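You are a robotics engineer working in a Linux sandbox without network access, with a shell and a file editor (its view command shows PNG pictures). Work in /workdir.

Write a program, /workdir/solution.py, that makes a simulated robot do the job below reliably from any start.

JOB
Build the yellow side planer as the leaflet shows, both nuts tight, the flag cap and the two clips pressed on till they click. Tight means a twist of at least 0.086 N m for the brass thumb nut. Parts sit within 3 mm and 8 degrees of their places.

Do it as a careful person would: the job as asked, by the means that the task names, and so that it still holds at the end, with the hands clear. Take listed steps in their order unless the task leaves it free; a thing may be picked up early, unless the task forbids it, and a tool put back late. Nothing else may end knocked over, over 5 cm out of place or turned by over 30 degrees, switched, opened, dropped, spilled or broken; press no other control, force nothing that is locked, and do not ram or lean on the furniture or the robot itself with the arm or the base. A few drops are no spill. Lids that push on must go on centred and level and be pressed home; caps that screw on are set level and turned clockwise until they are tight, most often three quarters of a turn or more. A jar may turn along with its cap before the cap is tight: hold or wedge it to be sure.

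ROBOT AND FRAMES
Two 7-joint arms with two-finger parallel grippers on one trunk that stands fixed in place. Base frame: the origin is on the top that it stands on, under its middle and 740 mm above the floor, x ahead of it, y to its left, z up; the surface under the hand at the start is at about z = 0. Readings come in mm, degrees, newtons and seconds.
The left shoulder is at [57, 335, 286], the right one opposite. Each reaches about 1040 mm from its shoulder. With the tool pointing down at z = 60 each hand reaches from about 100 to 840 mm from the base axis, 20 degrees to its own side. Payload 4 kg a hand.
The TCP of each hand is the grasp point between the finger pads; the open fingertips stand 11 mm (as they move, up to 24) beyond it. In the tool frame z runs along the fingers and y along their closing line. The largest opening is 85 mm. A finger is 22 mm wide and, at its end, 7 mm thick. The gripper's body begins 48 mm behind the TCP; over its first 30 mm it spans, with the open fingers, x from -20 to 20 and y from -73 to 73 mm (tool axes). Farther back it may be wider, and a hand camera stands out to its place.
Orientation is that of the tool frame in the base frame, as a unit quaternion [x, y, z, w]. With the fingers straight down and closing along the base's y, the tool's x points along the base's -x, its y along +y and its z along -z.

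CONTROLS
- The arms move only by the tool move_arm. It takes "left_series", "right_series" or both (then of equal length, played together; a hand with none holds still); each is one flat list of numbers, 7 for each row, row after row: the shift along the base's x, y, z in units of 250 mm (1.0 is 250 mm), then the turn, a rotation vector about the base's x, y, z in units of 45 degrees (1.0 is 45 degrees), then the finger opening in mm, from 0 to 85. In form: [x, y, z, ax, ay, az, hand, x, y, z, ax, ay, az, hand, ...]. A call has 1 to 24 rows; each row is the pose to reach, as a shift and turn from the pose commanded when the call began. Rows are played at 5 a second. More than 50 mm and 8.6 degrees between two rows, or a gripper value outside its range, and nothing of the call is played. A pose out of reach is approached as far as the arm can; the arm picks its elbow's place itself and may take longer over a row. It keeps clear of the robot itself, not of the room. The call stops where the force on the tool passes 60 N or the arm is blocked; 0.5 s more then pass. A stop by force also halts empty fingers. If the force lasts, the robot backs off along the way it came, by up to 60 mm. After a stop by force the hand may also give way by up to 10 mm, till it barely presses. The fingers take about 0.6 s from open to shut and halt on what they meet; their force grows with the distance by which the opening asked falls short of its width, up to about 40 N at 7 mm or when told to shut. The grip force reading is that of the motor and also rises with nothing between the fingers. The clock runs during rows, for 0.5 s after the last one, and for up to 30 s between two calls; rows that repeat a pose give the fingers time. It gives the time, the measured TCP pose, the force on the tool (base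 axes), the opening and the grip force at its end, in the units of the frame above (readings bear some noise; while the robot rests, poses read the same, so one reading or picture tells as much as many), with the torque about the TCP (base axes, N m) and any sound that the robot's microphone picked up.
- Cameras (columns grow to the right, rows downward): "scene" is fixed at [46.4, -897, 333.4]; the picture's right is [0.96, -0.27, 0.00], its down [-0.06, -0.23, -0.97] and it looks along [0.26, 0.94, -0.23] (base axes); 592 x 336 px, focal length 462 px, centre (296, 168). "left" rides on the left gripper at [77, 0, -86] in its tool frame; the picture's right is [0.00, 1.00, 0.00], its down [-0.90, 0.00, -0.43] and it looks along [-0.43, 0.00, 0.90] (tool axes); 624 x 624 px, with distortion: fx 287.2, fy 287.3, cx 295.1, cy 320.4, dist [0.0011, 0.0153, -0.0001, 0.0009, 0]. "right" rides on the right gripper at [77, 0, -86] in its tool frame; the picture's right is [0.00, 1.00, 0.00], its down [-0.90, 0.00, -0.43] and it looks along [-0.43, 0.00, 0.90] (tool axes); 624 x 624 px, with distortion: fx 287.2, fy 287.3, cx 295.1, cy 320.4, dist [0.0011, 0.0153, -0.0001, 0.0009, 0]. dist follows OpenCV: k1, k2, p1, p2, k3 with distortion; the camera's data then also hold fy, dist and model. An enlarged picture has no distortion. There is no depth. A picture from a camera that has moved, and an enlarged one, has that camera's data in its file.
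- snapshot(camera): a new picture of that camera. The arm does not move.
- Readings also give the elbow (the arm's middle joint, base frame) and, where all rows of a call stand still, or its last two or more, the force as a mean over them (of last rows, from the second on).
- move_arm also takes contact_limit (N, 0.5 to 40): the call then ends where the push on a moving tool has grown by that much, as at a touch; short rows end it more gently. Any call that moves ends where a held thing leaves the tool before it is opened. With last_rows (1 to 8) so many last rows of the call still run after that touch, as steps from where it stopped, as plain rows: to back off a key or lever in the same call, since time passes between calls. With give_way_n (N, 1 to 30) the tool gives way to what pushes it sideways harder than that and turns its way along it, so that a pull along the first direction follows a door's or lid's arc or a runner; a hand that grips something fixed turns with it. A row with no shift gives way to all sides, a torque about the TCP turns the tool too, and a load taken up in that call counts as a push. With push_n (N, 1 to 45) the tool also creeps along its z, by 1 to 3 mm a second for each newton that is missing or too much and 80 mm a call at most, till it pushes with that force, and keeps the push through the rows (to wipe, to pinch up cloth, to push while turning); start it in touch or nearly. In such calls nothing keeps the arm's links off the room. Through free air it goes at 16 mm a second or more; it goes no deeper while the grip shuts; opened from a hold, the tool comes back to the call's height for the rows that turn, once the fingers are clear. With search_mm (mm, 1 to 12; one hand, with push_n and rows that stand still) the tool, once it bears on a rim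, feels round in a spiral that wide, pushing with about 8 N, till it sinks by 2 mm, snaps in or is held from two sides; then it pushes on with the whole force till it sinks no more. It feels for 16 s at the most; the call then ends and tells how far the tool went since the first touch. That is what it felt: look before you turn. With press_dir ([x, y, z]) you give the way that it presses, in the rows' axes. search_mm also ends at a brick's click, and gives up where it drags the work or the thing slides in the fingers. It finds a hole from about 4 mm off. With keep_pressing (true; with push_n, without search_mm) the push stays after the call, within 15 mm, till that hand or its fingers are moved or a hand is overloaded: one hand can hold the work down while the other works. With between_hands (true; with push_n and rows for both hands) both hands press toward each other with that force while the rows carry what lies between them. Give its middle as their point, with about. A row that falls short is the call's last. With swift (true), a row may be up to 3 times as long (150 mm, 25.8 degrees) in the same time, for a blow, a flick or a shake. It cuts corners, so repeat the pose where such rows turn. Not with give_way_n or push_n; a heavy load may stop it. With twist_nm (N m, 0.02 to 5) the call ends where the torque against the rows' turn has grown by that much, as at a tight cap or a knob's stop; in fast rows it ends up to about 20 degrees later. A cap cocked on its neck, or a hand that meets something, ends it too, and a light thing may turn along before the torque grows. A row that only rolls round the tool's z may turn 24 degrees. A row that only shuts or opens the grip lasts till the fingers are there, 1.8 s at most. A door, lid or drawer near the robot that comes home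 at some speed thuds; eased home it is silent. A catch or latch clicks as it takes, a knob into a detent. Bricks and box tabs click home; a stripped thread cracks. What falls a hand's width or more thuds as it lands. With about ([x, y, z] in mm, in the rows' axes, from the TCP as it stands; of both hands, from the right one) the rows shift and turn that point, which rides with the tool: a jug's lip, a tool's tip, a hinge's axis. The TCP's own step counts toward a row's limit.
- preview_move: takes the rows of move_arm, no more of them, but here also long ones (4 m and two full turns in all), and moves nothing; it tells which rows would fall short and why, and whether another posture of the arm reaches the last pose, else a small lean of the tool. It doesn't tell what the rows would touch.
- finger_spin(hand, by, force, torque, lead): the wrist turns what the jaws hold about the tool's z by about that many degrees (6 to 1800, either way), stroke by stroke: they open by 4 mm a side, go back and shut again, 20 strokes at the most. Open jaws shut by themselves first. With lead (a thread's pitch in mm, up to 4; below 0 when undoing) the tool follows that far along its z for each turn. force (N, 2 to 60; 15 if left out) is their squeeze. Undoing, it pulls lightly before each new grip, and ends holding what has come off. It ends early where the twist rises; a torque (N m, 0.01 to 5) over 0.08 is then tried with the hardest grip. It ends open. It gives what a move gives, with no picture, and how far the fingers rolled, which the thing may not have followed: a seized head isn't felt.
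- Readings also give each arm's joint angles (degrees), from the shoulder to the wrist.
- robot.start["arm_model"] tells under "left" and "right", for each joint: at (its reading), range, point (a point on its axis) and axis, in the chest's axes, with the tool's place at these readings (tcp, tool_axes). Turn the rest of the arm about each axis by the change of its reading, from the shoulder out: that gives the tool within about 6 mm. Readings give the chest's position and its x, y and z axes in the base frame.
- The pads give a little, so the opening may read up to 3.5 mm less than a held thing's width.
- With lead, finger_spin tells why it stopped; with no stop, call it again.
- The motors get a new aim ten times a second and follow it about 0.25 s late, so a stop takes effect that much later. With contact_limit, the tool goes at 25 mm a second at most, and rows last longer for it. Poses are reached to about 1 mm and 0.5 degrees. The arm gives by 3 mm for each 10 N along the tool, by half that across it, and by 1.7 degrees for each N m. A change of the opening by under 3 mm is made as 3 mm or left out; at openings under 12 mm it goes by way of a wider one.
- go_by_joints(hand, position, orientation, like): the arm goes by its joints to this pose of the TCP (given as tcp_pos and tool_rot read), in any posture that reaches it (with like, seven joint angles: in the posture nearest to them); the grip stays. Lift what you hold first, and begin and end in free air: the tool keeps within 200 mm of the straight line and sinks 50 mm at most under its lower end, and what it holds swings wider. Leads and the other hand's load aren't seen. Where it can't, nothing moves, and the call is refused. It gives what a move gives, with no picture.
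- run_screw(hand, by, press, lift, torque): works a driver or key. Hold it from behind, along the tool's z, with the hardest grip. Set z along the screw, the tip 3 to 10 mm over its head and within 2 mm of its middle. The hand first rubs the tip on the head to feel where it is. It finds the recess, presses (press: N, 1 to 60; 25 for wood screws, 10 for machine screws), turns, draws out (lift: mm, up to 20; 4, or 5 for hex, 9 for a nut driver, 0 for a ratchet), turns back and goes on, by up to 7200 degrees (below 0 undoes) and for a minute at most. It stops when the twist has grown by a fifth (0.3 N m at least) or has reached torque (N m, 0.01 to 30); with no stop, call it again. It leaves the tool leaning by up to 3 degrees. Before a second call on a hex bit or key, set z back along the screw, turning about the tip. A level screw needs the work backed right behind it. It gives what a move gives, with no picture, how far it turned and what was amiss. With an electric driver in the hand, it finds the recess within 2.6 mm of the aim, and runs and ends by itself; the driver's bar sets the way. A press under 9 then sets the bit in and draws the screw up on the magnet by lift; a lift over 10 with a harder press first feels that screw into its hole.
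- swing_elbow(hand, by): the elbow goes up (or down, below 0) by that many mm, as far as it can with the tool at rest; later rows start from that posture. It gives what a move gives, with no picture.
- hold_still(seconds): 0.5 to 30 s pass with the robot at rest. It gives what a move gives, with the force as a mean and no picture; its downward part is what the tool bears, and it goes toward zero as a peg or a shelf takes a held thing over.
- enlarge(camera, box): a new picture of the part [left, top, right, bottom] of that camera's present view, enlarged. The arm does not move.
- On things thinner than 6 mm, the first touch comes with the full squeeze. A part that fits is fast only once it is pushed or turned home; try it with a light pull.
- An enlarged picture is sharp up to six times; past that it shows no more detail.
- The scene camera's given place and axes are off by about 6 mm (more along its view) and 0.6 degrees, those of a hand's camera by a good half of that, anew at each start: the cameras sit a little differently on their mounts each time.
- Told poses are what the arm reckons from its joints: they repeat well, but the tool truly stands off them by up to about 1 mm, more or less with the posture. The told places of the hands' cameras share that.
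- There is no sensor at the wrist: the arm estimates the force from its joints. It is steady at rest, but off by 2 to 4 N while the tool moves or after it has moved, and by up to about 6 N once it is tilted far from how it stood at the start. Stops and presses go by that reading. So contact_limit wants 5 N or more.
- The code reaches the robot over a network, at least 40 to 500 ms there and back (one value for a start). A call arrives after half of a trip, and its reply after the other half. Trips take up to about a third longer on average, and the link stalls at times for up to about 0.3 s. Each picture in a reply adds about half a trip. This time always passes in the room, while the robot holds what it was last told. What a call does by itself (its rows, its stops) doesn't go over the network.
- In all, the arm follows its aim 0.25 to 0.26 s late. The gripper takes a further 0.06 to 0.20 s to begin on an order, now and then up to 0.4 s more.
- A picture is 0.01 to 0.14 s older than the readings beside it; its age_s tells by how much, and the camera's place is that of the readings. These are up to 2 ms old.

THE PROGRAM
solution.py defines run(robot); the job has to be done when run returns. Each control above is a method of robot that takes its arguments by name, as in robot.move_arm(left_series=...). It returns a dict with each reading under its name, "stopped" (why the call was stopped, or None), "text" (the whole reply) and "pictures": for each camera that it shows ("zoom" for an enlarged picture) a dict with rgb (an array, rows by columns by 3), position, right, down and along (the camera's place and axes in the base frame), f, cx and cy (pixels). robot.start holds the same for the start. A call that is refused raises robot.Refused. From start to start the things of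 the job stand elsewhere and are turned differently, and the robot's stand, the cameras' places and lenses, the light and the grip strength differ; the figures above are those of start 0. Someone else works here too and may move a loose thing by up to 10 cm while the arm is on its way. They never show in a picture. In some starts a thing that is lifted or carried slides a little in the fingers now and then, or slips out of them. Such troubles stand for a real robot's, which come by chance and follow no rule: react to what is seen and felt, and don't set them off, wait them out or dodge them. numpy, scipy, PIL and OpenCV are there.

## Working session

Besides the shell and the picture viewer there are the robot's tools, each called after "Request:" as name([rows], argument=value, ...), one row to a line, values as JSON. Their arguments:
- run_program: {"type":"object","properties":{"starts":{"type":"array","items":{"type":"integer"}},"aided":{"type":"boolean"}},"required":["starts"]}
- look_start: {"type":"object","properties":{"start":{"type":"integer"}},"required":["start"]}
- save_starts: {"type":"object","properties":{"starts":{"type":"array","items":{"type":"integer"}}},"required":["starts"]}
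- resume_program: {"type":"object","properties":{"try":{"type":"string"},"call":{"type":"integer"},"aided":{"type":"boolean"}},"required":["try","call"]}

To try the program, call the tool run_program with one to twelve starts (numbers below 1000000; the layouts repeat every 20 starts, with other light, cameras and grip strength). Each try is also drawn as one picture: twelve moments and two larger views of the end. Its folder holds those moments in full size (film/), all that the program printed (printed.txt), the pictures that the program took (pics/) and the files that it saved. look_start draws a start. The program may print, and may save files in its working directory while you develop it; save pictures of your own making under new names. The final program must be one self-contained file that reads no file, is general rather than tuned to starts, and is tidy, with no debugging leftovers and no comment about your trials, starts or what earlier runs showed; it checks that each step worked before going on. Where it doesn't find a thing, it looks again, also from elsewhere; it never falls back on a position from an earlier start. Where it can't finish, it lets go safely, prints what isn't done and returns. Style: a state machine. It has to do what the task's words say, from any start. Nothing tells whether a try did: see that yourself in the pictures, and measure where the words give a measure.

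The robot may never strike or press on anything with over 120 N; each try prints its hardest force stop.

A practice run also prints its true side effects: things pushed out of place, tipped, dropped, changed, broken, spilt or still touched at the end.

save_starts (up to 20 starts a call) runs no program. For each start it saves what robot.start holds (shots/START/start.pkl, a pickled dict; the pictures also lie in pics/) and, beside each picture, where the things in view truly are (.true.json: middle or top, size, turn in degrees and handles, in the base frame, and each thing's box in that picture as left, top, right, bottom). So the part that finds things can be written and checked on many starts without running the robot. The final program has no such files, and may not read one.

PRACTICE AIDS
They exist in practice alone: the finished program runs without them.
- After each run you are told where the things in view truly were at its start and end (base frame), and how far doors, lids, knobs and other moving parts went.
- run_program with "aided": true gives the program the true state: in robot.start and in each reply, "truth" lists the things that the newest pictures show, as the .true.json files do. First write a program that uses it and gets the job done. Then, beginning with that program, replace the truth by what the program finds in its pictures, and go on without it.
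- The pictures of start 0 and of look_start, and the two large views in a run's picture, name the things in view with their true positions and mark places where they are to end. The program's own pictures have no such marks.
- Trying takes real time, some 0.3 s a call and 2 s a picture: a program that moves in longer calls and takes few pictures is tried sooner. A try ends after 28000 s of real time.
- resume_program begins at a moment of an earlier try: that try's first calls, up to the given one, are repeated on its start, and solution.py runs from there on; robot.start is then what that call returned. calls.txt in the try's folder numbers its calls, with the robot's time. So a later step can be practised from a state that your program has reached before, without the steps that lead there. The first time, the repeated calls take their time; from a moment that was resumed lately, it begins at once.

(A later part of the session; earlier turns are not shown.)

```bash
cd /workdir && ls -la . src dev && wc -l src/*.py && cat src/a_geom.py
```

```text
.:
total 104
drwxr-xr-x  9 agent agent  4096 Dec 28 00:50 .
drwxr-xr-x 22 root  root   4096 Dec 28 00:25 ..
drwxr-xr-x  2 agent agent  4096 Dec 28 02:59 dev
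drwxr-xr-x  2 agent agent  4096 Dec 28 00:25 pics
drwxr-xr-x 20 agent agent  4096 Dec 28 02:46 runs
drwxr-xr-x 22 agent agent  4096 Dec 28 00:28 shots
-rw-r--r--  1 agent agent 65150 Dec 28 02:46 solution.py
drwxr-xr-x  2 agent agent  4096 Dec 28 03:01 src
drwxr-xr-x  3 agent agent  4096 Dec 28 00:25 start0
drwxr-xr-x  2 agent agent  4096 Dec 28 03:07 v

dev:
total 172
drwxr-xr-x 2 agent agent 4096 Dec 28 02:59 .
drwxr-xr-x 9 agent agent 4096 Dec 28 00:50 ..
-rw-r--r-- 1 agent agent 2915 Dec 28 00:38 base0.py
-rw-r--r-- 1 agent agent  252 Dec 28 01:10 build.py
-rw-r--r-- 1 agent agent  410 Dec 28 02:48 data.py
-rw-r--r-- 1 agent agent 1967 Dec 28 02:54 debug.py
-rw-r--r-- 1 agent agent 6024 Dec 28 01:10 exp1.py
-rw-r--r-- 1 agent agent 1946 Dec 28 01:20 exp2.py
-rw-r--r-- 1 agent agent  968 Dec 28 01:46 exp3.py
-rw-r--r-- 1 agent agent 3328 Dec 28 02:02 exp4.py
-rw-r--r-- 1 agent agent 1087 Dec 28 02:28 exp5.py
-rw-r--r-- 1 agent agent 2010 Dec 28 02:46 exp6.py
-rw-r--r-- 1 agent agent 6761 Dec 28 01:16 explib.py
-rw-r--r-- 1 agent agent  814 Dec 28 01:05 fromtruth.py
-rw-r--r-- 1 agent agent 1453 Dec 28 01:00 he.pk
-rw-r--r-- 1 agent agent 4332 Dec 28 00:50 hull.pk
-rw-r--r-- 1 agent agent 4728 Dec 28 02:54 lib.py
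-rwxr-xr-x 1 agent agent  310 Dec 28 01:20 log.sh
-rw-r--r-- 1 agent agent 1310 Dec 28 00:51 m_fin.py
-rw-r--r-- 1 agent agent 1651 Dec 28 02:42 m_flag.py
-rw-r--r-- 1 agent agent 1550 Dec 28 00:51 m_he.py
-rw-r--r-- 1 agent agent 1791 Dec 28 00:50 m_hull.py
-rw-r--r-- 1 agent agent 1182 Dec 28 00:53 m_ik.py
-rw-r--r-- 1 agent agent 3396 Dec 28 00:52 m_parts.py
-rw-r--r-- 1 agent agent 3910 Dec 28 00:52 m_parts2.py
-rw-r--r-- 1 agent agent 2501 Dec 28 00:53 m_parts3.py
-rw-r--r-- 1 agent agent  966 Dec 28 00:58 m_room.py
-rw-r--r-- 1 agent agent  597 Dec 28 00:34 mont.py
-rw-r--r-- 1 agent agent 1193 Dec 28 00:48 rect.py
-rw-r--r-- 1 agent agent  637 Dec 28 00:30 st.py
-rw-r--r-- 1 agent agent  762 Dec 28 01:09 t_cal.py
-rw-r--r-- 1 agent agent 1143 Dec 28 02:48 t_col.py
-rw-r--r-- 1 agent agent 1632 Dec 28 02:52 t_col2.py
-rw-r--r-- 1 agent agent 1028 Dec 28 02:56 t_dark.py
-rw-r--r-- 1 agent agent 1105 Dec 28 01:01 t_kin.py
-rw-r--r-- 1 agent agent 2154 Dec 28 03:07 t_plan.py
-rw-r--r-- 1 agent agent 1902 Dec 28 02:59 t_rec.py
-rw-r--r-- 1 agent agent 2311 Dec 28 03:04 t_why.py
-rw-r--r-- 1 agent agent  798 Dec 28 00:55 truth.py

src:
total 88
drwxr-xr-x 2 agent agent  4096 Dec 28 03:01 .
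drwxr-xr-x 9 agent agent  4096 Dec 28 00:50 ..
-rw-r--r-- 1 agent agent  6526 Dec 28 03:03 a_geom.py
-rw-r--r-- 1 agent agent  5890 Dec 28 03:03 b_parts.py
-rw-r--r-- 1 agent agent 12083 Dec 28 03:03 c_fit.py
-rw-r--r-- 1 agent agent  9434 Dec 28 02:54 d_arm.py
-rw-r--r-- 1 agent agent  7190 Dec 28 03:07 e_kinds.py
-rw-r--r-- 1 agent agent  7394 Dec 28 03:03 f_world.py
-rw-r--r-- 1 agent agent 15617 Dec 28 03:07 g_plan.py
-rw-r--r-- 1 agent agent  6001 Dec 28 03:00 h_see.py
  196 src/a_geom.py
  125 src/b_parts.py
  240 src/c_fit.py
  188 src/d_arm.py
  137 src/e_kinds.py
  157 src/f_world.py
  298 src/g_plan.py
  112 src/h_see.py
 1453 total
import collections
import contextlib
import functools
import heapq
import itertools
from dataclasses import dataclass

import cv2
import numpy as np
from scipy.spatial import ConvexHull
from scipy.spatial.distance import cdist
from scipy.spatial.transform import Rotation

EX, EY, EZ = np.eye(3)


# ---------------------------------------------------------------- poses (4 x 4, mm and degrees)

def unit(v):
    v = np.asarray(v, float)
    return v / np.maximum(np.linalg.norm(v, axis=-1, keepdims=True), 1e-12)


def pose(rot=None, at=(0, 0, 0)):
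    T = np.eye(4)
    if rot is not None:
        T[:3, :3] = rot
    T[:3, 3] = at
    return T


def shift(x=0.0, y=0.0, z=0.0):
    return pose(at=(x, y, z))


def raised(T, by):
    return shift(z=by) @ T


def rotation(vector):
    return cv2.Rodrigues(np.radians(np.asarray(vector, float)))[0]


def rotation_vector(rot):
    skew = np.array([rot[2, 1] - rot[1, 2], rot[0, 2] - rot[2, 0], rot[1, 0] - rot[0, 1]]) / 2
    cosine = (rot[0, 0] + rot[1, 1] + rot[2, 2] - 1) / 2
    if cosine < -0.9:
        return np.degrees(Rotation.from_matrix(rot[:3, :3]).as_rotvec())
    return np.degrees(skew / np.sinc(np.arctan2(np.sqrt(skew @ skew), cosine) / np.pi))


def turn(axis, degrees):
    return pose(rotation(unit(axis) * degrees))


def inv(T):
    return pose(T[:3, :3].T, -T[:3, :3].T @ T[:3, 3])


def apply(T, points):
    return np.asarray(points, float) @ T[:3, :3].T + T[:3, 3]


def nudged(T, step):
    """T shifted by step[:3] and turned about its own origin by step[3:], in the parent's axes."""
    return pose(rotation(step[3:]) @ T[:3, :3], T[:3, 3] + step[:3])


def step_between(A, B):
    """The step for which nudged(A, step) is B."""
    return np.r_[B[:3, 3] - A[:3, 3], rotation_vector(B[:3, :3] @ A[:3, :3].T)]


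def angle_between(a, b):
    return float(np.degrees(np.arccos(np.clip(unit(a) @ unit(b), -1, 1))))


def swing(a, b):
    """The smallest rotation that takes direction a to direction b."""
    axis = np.cross(unit(a), unit(b))
    if np.linalg.norm(axis) < 1e-8:
        axis = np.cross(a, EX if abs(unit(a)[0]) < 0.9 else EY)
    return rotation(unit(axis) * angle_between(a, b))


def yaw_of(T):
    return float(np.degrees(np.arctan2(T[1, 0] - T[0, 1], T[0, 0] + T[1, 1])))


def levelled(T):
    return pose(rotation(EZ * yaw_of(T)), T[:3, 3])


# ---------------------------------------------------------------- shapes

class Solid:
    """The convex hull of some corners, grown by a rounding radius."""

    def __init__(self, corners, rounding=0.0, outlined=True):
        self.corners = np.asarray(corners, float)
        self.rounding = rounding
        self.outlined = outlined
        self.planes = np.unique(np.round(ConvexHull(self.corners).equations, 4), axis=0)
        self.planes[:, 3] -= rounding

    def gap(self, points):
        return (points @ self.planes[:, :3].T + self.planes[:, 3]).max(axis=1)

    def hides(self, eye, points, grown=0.0):
        """Which points lie behind or inside the solid, seen from the eye."""
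        start = self.planes[:, :3] @ eye + self.planes[:, 3] - grown
        slope = (points - eye) @ self.planes[:, :3].T
        slope = np.where(np.abs(slope) < 1e-9, 1e-9, slope)
        cut = -start / slope
        enter = np.where(slope < 0, cut, 0.0).max(axis=1)
        leave = np.where(slope > 0, cut, 1.0).min(axis=1)
        return enter < np.minimum(leave, 1.0)

    def skin(self, spacing):
        """Points spread over the surface."""
        hull = ConvexHull(self.corners)
        points = []
        for (a, b, c), plane in zip(self.corners[hull.simplices], hull.equations):
            n = int(max(np.linalg.norm(b - a), np.linalg.norm(c - a), np.linalg.norm(c - b)) / spacing * 1.5) + 1
            i, j = np.triu_indices(n + 1)
            points.append(a + np.outer(i / n, b - a) + np.outer(1 - j / n, c - a) + plane[:3] * self.rounding)
        points = np.vstack(points)
        return points[np.unique(np.round(points / spacing), axis=0, return_index=True)[1]]


def box(xs, ys, zs, rounding=0.0, outlined=True):
    spans = [(min(s) + rounding, max(s) - rounding) for s in (xs, ys, zs)]
    return Solid(list(itertools.product(*spans)), rounding, outlined)


def ring(x, y, z, radius, count=36):
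    a = np.arange(count) * 2 * np.pi / count
    return np.c_[x + radius * np.cos(a), y + radius * np.sin(a), np.full(count, float(z))]


def lathe(profile, x=0.0, y=0.0, count=36, outlined=True):
    """A turned solid from (radius, z) pairs."""
    return Solid(np.vstack([ring(x, y, z, r, count) for r, z in profile]), outlined=outlined)


def mark(corners, facing=EZ, spacing=2.0, closed=True, trim=0.0):
    """A line on a face: rows of point, direction and the face's normal."""
    corners = np.asarray(corners, float)
    rows = []
    for a, b in zip(corners, np.roll(corners, -1, axis=0) if closed else corners[1:]):
        length = np.linalg.norm(b - a) - 2 * trim
        n = max(1, round(length / spacing))
        for s in trim + (np.arange(n) + 0.5) * length / n:
            rows.append(np.r_[a + unit(b - a) * s, unit(b - a), facing])
    return np.array(rows)


def round_mark(x, y, z, radius, facing=EZ, count=24):
    points = ring(x, y, z, radius, count)
    return np.c_[points, np.cross(EZ, unit(points - (x, y, z))), np.tile(facing, (count, 1))]


class Shape:
    """A rigid thing: convex solids, and lines on them that show in a picture."""

    def __init__(self, solids, marks=()):
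        self.solids = list(solids)
        self.marks = np.vstack(marks) if len(marks) else np.zeros((0, 9))
        self._skins = {}

    def skin(self, spacing=2.5):
        if spacing not in self._skins:
            self._skins[spacing] = np.vstack([s.skin(spacing) for s in self.solids])
        return self._skins[spacing]

    def middle(self):
        return (self.skin().min(axis=0) + self.skin().max(axis=0)) / 2

    def size(self):
        return float(np.ptp(self.skin(), axis=0).max())

    def gap(self, points):
        return np.min([s.gap(points) for s in self.solids], axis=0)

    def hides(self, T, eye, points, grown=0.0):
        back = inv(T)
        eye, points = apply(back, eye), apply(back, points)
        hidden = np.zeros(len(points), bool)
        for solid in self.solids:
            hidden |= solid.hides(eye, points, grown)
        return hidden

    def lowest(self, T):
        return min(apply(T, s.corners)[:, 2].min() - s.rounding for s in self.solids)
```

```bash
cd /workdir && cat src/b_parts.py src/c_fit.py
```

```text
# ---------------------------------------------------------------- the parts (each with z = 0 at its underside)

OUTLINE = [(-45, -125), (-45, 95), (45, 125), (45, -125)]
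HALF_THICKNESS = 13.0                       # of the hull and of the cover
STUDS = [(13, 30), (13, -108)]              # bow, stern
SLUG_HOLES = [(-31, y) for y in (-90, -40, 10, 60)]
POCKETS = [(-95, 20), (40, 90)]             # their ends along y; both span x from -12 to 38
POCKET_DEPTH = 10.0
PIVOT = (8, -20)
PLATE_THICKNESS = 4.7
BOARD_TOP = 18.0


def flat(points, z):
    return [(x, y, z) for x, y in points]


def rectangle(xs, ys):
    return [(xs[0], ys[0]), (xs[1], ys[0]), (xs[1], ys[1]), (xs[0], ys[1])]


def slab():
    return Solid(flat(OUTLINE, 0) + flat(OUTLINE, HALF_THICKNESS), outlined=False)


def hull_shape():
    top = HALF_THICKNESS
    studs = [lathe([(2.5, top), (2.5, top + 27.8), (1.45, top + 28.8)], x, y, 12, False) for x, y in STUDS]
    pockets = [mark(flat(rectangle((-12, 38), ends), top), trim=1.5) for ends in POCKETS]
    return Shape([slab()] + studs, [mark(flat(OUTLINE, top), trim=6)] + pockets)


def cover_shape():
    top = HALF_THICKNESS
    solids = [slab(), box((-35, -25), (-55, 35), (top - 3, top + 14), 1.5, False),
              lathe([(3, top), (3, top + 17.2), (2.2, top + 18)], *PIVOT, 16, False)]
    solids += [lathe([(2, top), (2, top + 4.5)], 13, y, 12, False) for y in (50, -90)]
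    solids += [box((35, 43), (PIVOT[1] + 2.5 * s, PIVOT[1] + 5.5 * s), (top - 1, top + 8), 0, False) for s in (-1, 1)]
    arrow = mark(flat([(-35.4, 79.9), (-24.8, 79.9), (-30.1, 90.9)], top), spacing=1.2, trim=0.6)
    return Shape(solids, [mark(flat(OUTLINE, top), trim=6), arrow] + [round_mark(x, y, top, 2.9) for x, y in STUDS])


def bracket_shape(post, height):
    """A plate with its stud hole at the origin, and a post with a peg on top at y = post."""
    return Shape([box((-9, 9), (-10, post + 9), (0, PLATE_THICKNESS), 0.5),
                  box((-6, 6), (post - 6, post + 6), (1, height), 1.55),
                  lathe([(3, height - 1), (3, height + 8), (1.8, height + 9.2)], 0, post, 16)],
                 [round_mark(0, 0, PLATE_THICKNESS, 2.9), round_mark(0, post - 18, PLATE_THICKNESS, 2.35)])


def foam_shape(length):
    half = length / 2
    rim = mark(flat(rectangle((-24.2, 24.2), (0.3 - half, half - 0.3)), 18), spacing=1.0, trim=2)
    return Shape([box((-24.5, 24.5), (-half, half), (0, 18), 1.6, False)], [rim])


def slug_shape():
    return Shape([lathe([(6.7, 0), (7.45, 1.5), (7.45, 16.5), (6.7, 18)])],
                 [round_mark(0, 0, 18, 6.7), round_mark(0, 0, 0, 6.7, -EZ)])


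def nut_shape():
    return Shape([lathe([(8.5, 0), (9.0, 0.6), (9.0, 10.3), (6.9, 12.5)])], [round_mark(0, 0, 0, 3.2, -EZ)])


def cap_shape():
    return Shape([lathe([(6.7, 0), (7.0, 0.3), (7.0, 7.9), (5.5, 10.7), (3.5, 11.5), (1.5, 12.0)])],
                 [round_mark(0, 0, 10.7, 5.5), round_mark(0, 0, 0, 3.2, -EZ)])


def flag_shape():
    return Shape([lathe([(8, 0), (8, 7.6), (7.25, 8.4)]), box((5, 115), (-1.95, 1.95), (0.6, 4.5), 0.7),
                  box((80, 115), (-45, 0), (1.4, 3.4), 0.3)], [round_mark(0, 0, 8.4, 4), round_mark(0, 0, 0, 4, -EZ)])


def clip_shape():
    jaws = [(x * 6.35, y * half, z) for x in (-1, 1) for y in (-1, 1) for half, z in ((6.8, 11.5), (6.8, 24.2), (3.1, 41.2))]
    return Shape([lathe([(7.0, 0), (7.95, 0.9), (7.95, 11.2)]), Solid(jaws, 0.5)],
                 [np.c_[ring(0, 0, 0, 1.5, 10)[:, [2, 0, 1]] + (7.3 * s, 0, 20.9),
                        np.cross(EX, ring(0, 0, 0, 1, 10)[:, [2, 0, 1]]), np.tile(s * EX, (10, 1))] for s in (-1, 1)])


# ---------------------------------------------------------------- the hand (in the tool's frame)

def fingertip(opening):
    """How far the fingertips stand beyond the TCP."""
    return float(np.sqrt(57.15 ** 2 - (opening / 2 - 5.2) ** 2) - 33.0)


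def pad(opening, side):
    tip, a = fingertip(opening), np.radians(np.linspace(0, 90, 7))
    profile = [(s * (5.9 + 5.1 * np.cos(t)), tip - 5.1 + 5.1 * np.sin(t)) for s in (-1, 1) for t in a]
    profile += [(-11, tip - 37.5), (11, tip - 37.5)]
    return Solid([(x, side * (opening / 2 + y), z) for x, z in profile for y in (0, 6.5)])


@functools.lru_cache(None)
def hand_shape(opening):
    """The pads first, then the fingers' backs, their links and the gripper's body."""
    tip, half = fingertip(opening), opening / 2
    solids = [pad(opening, s) for s in (-1, 1)]
    solids += [box((-7.5, 7.5), (s * (half + 6), s * (half + 14)), (tip - 40, tip - 5.5), 0, False) for s in (-1, 1)]
    for s in (-1, 1):
        knuckle = [(half + 1, tip - 37), (half + 17, tip - 36), (half + 33, tip - 45), (half + 33, tip - 54), (half + 1, tip - 50)]
        outer = [(half + 22, tip - 50), (half + 33, tip - 46), (70, -68), (70, -92), (30, -96)]
        inner = [(half + 2, tip - 42), (half + 14, tip - 42), (20, -80), (6, -80)]
        for outline, depth in ((knuckle, 14), (outer, 14), (inner, 19.5)):
            solids.append(Solid([(x, s * y, z) for x in (-depth, depth) for y, z in outline], outlined=False))
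    solids += [box((-20, 20), (-22, 22), (-100, -50), 0, False), lathe([(30, -72), (39, -95), (45, -170)], count=12, outlined=False),
               box((-55, -29), (-18, 18), (-122, -80), 0, False)]
    return Shape(solids)


CAMERA_HOUSINGS = [box((40, 102), (-17, 17), (-118, -80)), box((35, 77), (-47, 47), (-167, -138))]


@functools.lru_cache(None)
def hand_probes(opening):
    """Points on the hand, and the room that each of them needs."""
    solids = hand_shape(opening).solids + CAMERA_HOUSINGS
    grades = [(2.5, 0.8)] * 2 + [(3.0, 1.0)] * 2 + [(5.0, 3.0)] * 7 + [(14.0, 8.0)] * 4
    skins = [solid.skin(spacing) for solid, (spacing, _) in zip(solids, grades)]
    return np.vstack(skins), np.concatenate([np.full(len(skin), room) for skin, (_, room) in zip(skins, grades)])


# ---------------------------------------------------------------- pictures, and fitting shapes to them

TONES = {       # logarithms of brightness, red over green and blue over green, against the board's wood; and their spreads
    "wood": ((-0.1, 0.01, 0.0), (0.25, 0.04, 0.05)),
    "rim": ((-0.3, -0.15, 0.1), (0.3, 0.09, 0.05)),
    "mat": ((-0.45, -0.32, 0.2), (0.3, 0.04, 0.04)),
    "teal": ((-0.7, -0.62, 0.47), (0.4, 0.1, 0.09)),
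    "white": ((0.35, -0.15, 0.27), (0.2, 0.04, 0.04)),
    "grey": ((-0.35, -0.17, 0.3), (0.22, 0.05, 0.05)),
    "black": ((-1.05, -0.13, 0.27), (0.3, 0.06, 0.07)),
    "yellow": ((-0.3, 0.01, -1.18), (0.25, 0.05, 0.18)),
    "brass": ((-0.3, 0.08, -0.58), (0.45, 0.12, 0.17)),
    "orange": ((-0.42, 0.63, -0.5), (0.25, 0.08, 0.1)),
    "red": ((-0.65, 0.82, 0.2), (0.45, 0.28, 0.1)),
    "blue": ((-0.45, -0.46, 0.72), (0.45, 0.16, 0.15))}
HUES = {colour: colour for colour in TONES} | {"black": "grey"}
USUAL_WOOD = np.array([4.9, 0.24, -0.38])
EDGE_FLOOR = 0.012      # the contrast from which a step in a picture counts as an edge
EDGE_DOUBT = 4.0        # neighbouring edge points err together, so each counts for less


class View:
    """A picture without distortion, its camera's pose, and the (shape, pose) pairs that may hide things in it."""

    def __init__(self, picture, camera, screens=(), tool=None, wood=USUAL_WOOD):
        self.picture = picture
        self.f = picture["f"]
        self.centre = np.array([picture["cx"], picture["cy"]])
        self.size = np.array(picture["rgb"].shape[1::-1])
        self.camera = camera
        self.screens = list(screens)
        self.tool = tool
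        self.wood = wood

    def shrunk(self, scale):
        size = np.round(self.size * min(scale, 1.0)).astype(int)
        cx, cy = (self.centre + 0.5) * size / self.size - 0.5
        rgb = cv2.resize(self.picture["rgb"], size, interpolation=cv2.INTER_AREA)
        return View(dict(rgb=rgb, f=self.f * size[0] / self.size[0], cx=cx, cy=cy), self.camera, self.screens, self.tool, self.wood)

    def from_tool(self):
        """The same view in the tool's frame."""
        back = inv(self.tool)
        return View(self.picture, back @ self.camera, [(shape, back @ T) for shape, T in self.screens], np.eye(4), self.wood)

    def smooth(self):
        return cv2.GaussianBlur(self.picture["rgb"].astype(np.float32), (0, 0), 0.9)

    def tones(self):
        logs = np.log(self.smooth + 4)
        return np.dstack([logs.mean(axis=2), logs[..., 0] - logs[..., 1], logs[..., 2] - logs[..., 1]])

    def colours(self):
        """For each colour, how likely each pixel is to be of it."""
        odds = {}
        for colour, (mean, spread) in TONES.items():
            away = np.square((self.tones - np.float32(self.wood + mean)) / np.float32(spread)) @ np.ones(3, np.float32)
            odds[colour] = (1 + away / 8) ** -5.5 / float(np.prod(spread))
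        total = sum(odds.values())
        return {colour: odds[colour] / total for colour in TONES}

    def likeness(self, colour):
        return sum(self.colours[other] for other in TONES if HUES[other] == HUES[colour])

    @property
    def eye(self):
        return self.camera[:3, 3]

    def project(self, points):
        local = (np.asarray(points, float) - self.eye) @ self.camera[:3, :3]
        depth = np.maximum(local[..., 2], 1.0)
        return self.centre + self.f * local[..., :2] / depth[..., None], depth

    def at_height(self, pixels, z):
        flat = (np.asarray(pixels, float) - self.centre) / self.f
        rays = np.concatenate([flat, np.ones_like(flat[..., :1])], axis=-1) @ self.camera[:3, :3].T
        return self.eye + rays * ((z - self.eye[2]) / np.minimum(rays[..., 2], -1e-3))[..., None]

    def pixel_size(self, point):
        return float(self.project(point)[1] / self.f)

    def sees(self, points):
        pixels = self.project(points)[0]
        seen = np.all((pixels >= 2) & (pixels <= self.size - 3), axis=1)
        for shape, T in self.screens:
            seen &= ~shape.hides(T, self.eye, points, 0.5)
        return seen

    def outlines(self, shape, T):
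        """For each solid: its outline's corners in the shape's frame, their pixels, and the rounding in pixels."""
        for solid in shape.solids:
            pixels, depth = self.project(apply(T, solid.corners))
            order = cv2.convexHull(pixels.astype(np.float32), returnPoints=False)[:, 0]
            yield solid, solid.corners[order], pixels[order], solid.rounding * self.f / depth.mean()

    def mask(self, shape, T, grown=0.0):
        image = np.zeros(self.size[::-1], np.uint8)
        for _, corners, pixels, rounding in self.outlines(shape, T):
            polygon = np.round(np.clip(pixels, -2e4, 2e4) * 8).astype(np.int32)
            cv2.fillConvexPoly(image, polygon, 1, shift=3)
            width = int(min(2 * (rounding + grown / self.pixel_size(apply(T, corners.mean(axis=0)))), 200))
            if width > 1:
                cv2.polylines(image, [polygon], True, 1, width, shift=3)
        return image.astype(bool)


def outward(pixels):
    """Outward normals of the sides of a convex polygon, and the sides' lengths."""
    sides = np.roll(pixels, -1, axis=0) - pixels
    normals = unit(sides[:, ::-1] * (1, -1))
    if np.sum(normals * (pixels - pixels.mean(axis=0))) < 0:
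        normals = -normals
    return normals, np.linalg.norm(sides, axis=1)


def edge_points(shape, T, view, spacing=5.0):
    """Where the shape's edges ought to show: points (shape's frame), picture normals, and which are outline."""
    outlines = [(s, c, p, r) + outward(p) for s, c, p, r in view.outlines(shape, T)]
    points, normals = [np.zeros((0, 3))], [np.zeros((0, 2))]
    for solid, corners, pixels, rounding, side_normals, lengths in outlines:
        if not solid.outlined:
            continue
        ends = np.cumsum(lengths)
        along = np.arange(spacing / 2, ends[-1], max(spacing, ends[-1] / 400))
        side = np.searchsorted(ends, along)
        share = (1 - (ends[side] - along) / np.maximum(lengths[side], 1e-9))[:, None]
        local = corners[side] * (1 - share) + corners[(side + 1) % len(corners)] * share
        normal = side_normals[side]
        world = apply(T, local)
        lines = view.project(world)[0] - view.centre
        across = unit(np.c_[normal, -np.sum(normal * lines, axis=1) / view.f]) @ view.camera[:3, :3].T
        local = local + solid.rounding * across @ T[:3, :3]
        at = view.project(apply(T, local))[0]
        free = np.ones(len(at), bool)
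        for other, _, polygon, grown, other_normals, _ in outlines:
            if other is not solid:
                free &= (at @ other_normals.T - np.sum(polygon * other_normals, axis=1)).max(axis=1) > grown + 1.5
        points.append(local[free])
        normals.append(normal[free])
    count = sum(map(len, points))
    if len(shape.marks):
        world = apply(T, shape.marks[:, :3])
        facing = np.sum(unit(view.eye - world) * (shape.marks[:, 6:] @ T[:3, :3].T), axis=1) > 0.2
        facing &= ~shape.hides(T, view.eye, world + shape.marks[:, 6:] @ T[:3, :3].T * 0.3)
        shown = shape.marks[facing]
        direction = view.project(apply(T, shown[:, :3] + 0.1 * shown[:, 3:6]))[0] - view.project(world[facing])[0]
        points.append(shown[:, :3])
        normals.append(unit(direction[:, ::-1] * (1, -1)))
    points, normals = np.vstack(points), np.vstack(normals)
    outline = np.arange(len(points)) < count
    seen = view.sees(apply(T, points)) if len(points) else np.zeros(0, bool)
    return points[seen], normals[seen], outline[seen]


def sample(image, pixels):
    pixels = pixels.astype(np.float32)
    return cv2.remap(image, pixels[..., 0], pixels[..., 1], cv2.INTER_LINEAR, borderMode=cv2.BORDER_REPLICATE)


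class Edges:
    """The strongest steps in a picture across each expected edge point."""

    KEPT = 4

    def __init__(self, shape, T, view, reach, likeness=None):
        self.view = view
        self.points, self.normals, self.outline = edge_points(shape, T, view)
        self.found = self.strength = np.zeros((0, self.KEPT))
        if not len(self.points):
            return
        pixels, depth = view.project(apply(T, self.points))
        half = int(np.clip(reach * view.f / np.median(depth), 3, 70)) + 3
        steps = np.arange(-half, half + 1)
        line = pixels[:, None] + self.normals[:, None] * steps[:, None]
        aside = self.normals[:, None, ::-1] * (1.5, -1.5)
        profile = sum(sample(view.smooth, line + k * aside) for k in (-1, 0, 1)) / 3
        change = (profile[:, 2:] - profile[:, :-2]) / 2
        height = np.linalg.norm(change, axis=2)
        contrast = np.linalg.norm(change / (profile[:, 1:-1] + 25), axis=2)
        middle, before, after = height[:, 1:-1], height[:, :-2], height[:, 2:]
        strength = np.where((middle >= before) & (middle > after), contrast[:, 1:-1], 0.0)
        if likeness is not None:
            inner = sample(likeness, line[:, 2:-2] - 3 * self.normals[:, None])
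            outer = sample(likeness, line[:, 2:-2] + 3 * self.normals[:, None])
            strength *= np.where(self.outline[:, None], 0.3 + 1.2 * np.clip(inner - outer, -0.15, 1), 1.0)
        fine = 0.5 * (before - after) / np.minimum(before - 2 * middle + after, -1e-6)
        best = np.argsort(-strength, axis=1)[:, :self.KEPT]
        offsets = np.take_along_axis(steps[2:-2] + np.clip(fine, -0.5, 0.5), best, axis=1)
        self.found = np.sum(pixels * self.normals, axis=1)[:, None] + offsets
        self.strength = np.take_along_axis(strength, best, axis=1)

    def misses(self, T):
        """Distance (mm) from each expected point to each step, and its change with a nudge of T."""
        world = apply(T, self.points)
        pixels, depth = self.view.project(world)
        lines = (pixels - self.view.centre) / self.view.f
        across = np.c_[self.normals, -np.sum(self.normals * lines, axis=1)] @ self.view.camera[:3, :3].T
        slope = np.c_[across, np.radians(np.cross(world - T[:3, 3], across))]
        return (self.found - np.sum(pixels * self.normals, axis=1)[:, None]) * (depth / self.view.f)[:, None], slope

    def pulls(self, T, spread):
        """The likeliest step for each point: its miss, its weight and the slope."""
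        miss, slope = self.misses(T)
        strongest = self.strength.max(axis=1, keepdims=True) + 1e-9
        belief = self.strength ** 2 / (self.strength ** 2 + EDGE_FLOOR ** 2) * (0.15 + 0.85 * self.strength / strongest)
        belief = belief * np.exp(-0.5 * (miss / spread) ** 2)
        best = belief.argmax(axis=1)[:, None]
        return np.take_along_axis(miss, best, axis=1)[:, 0], np.take_along_axis(belief, best, axis=1)[:, 0], slope


@dataclass
class Fit:
    pose: np.ndarray
    support: float        # the share of expected edge points that the pictures bear out
    count: int            # how many edge points were in view


def fit_shape(shape, expected, view, sigma, reach=2.0, likeness=None):
    """Moves a shape until its edges lie on those of the view, which it looks for within `reach` mm.

    sigma tells how far (mm, degrees; the view's axes) it may be from the expected pose.
    """
    T, stiffness = expected, np.diag(1 / np.square(np.asarray(sigma, float)))
    finest = max(0.15, 0.7 * view.pixel_size(T[:3, 3]))
    for k in range(max(0, int(np.log(reach / finest) / 0.51)) + 3):
        spread = max(finest, reach * 0.6 ** k)
        edges = Edges(shape, T, view, 2 * spread, likeness)
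        if not len(edges.points):
            return Fit(T, 0.0, 0)
        for _ in range(4):
            miss, weight, slope = edges.pulls(T, spread)
            scaled = slope.T * (weight / (EDGE_DOUBT * spread) ** 2)
            T = nudged(T, np.linalg.solve(scaled @ slope + stiffness,
                                          scaled @ miss + stiffness @ step_between(T, expected)))
    return Fit(T, float(edges.pulls(T, 2 * finest)[1].mean()), len(edges.points))
```

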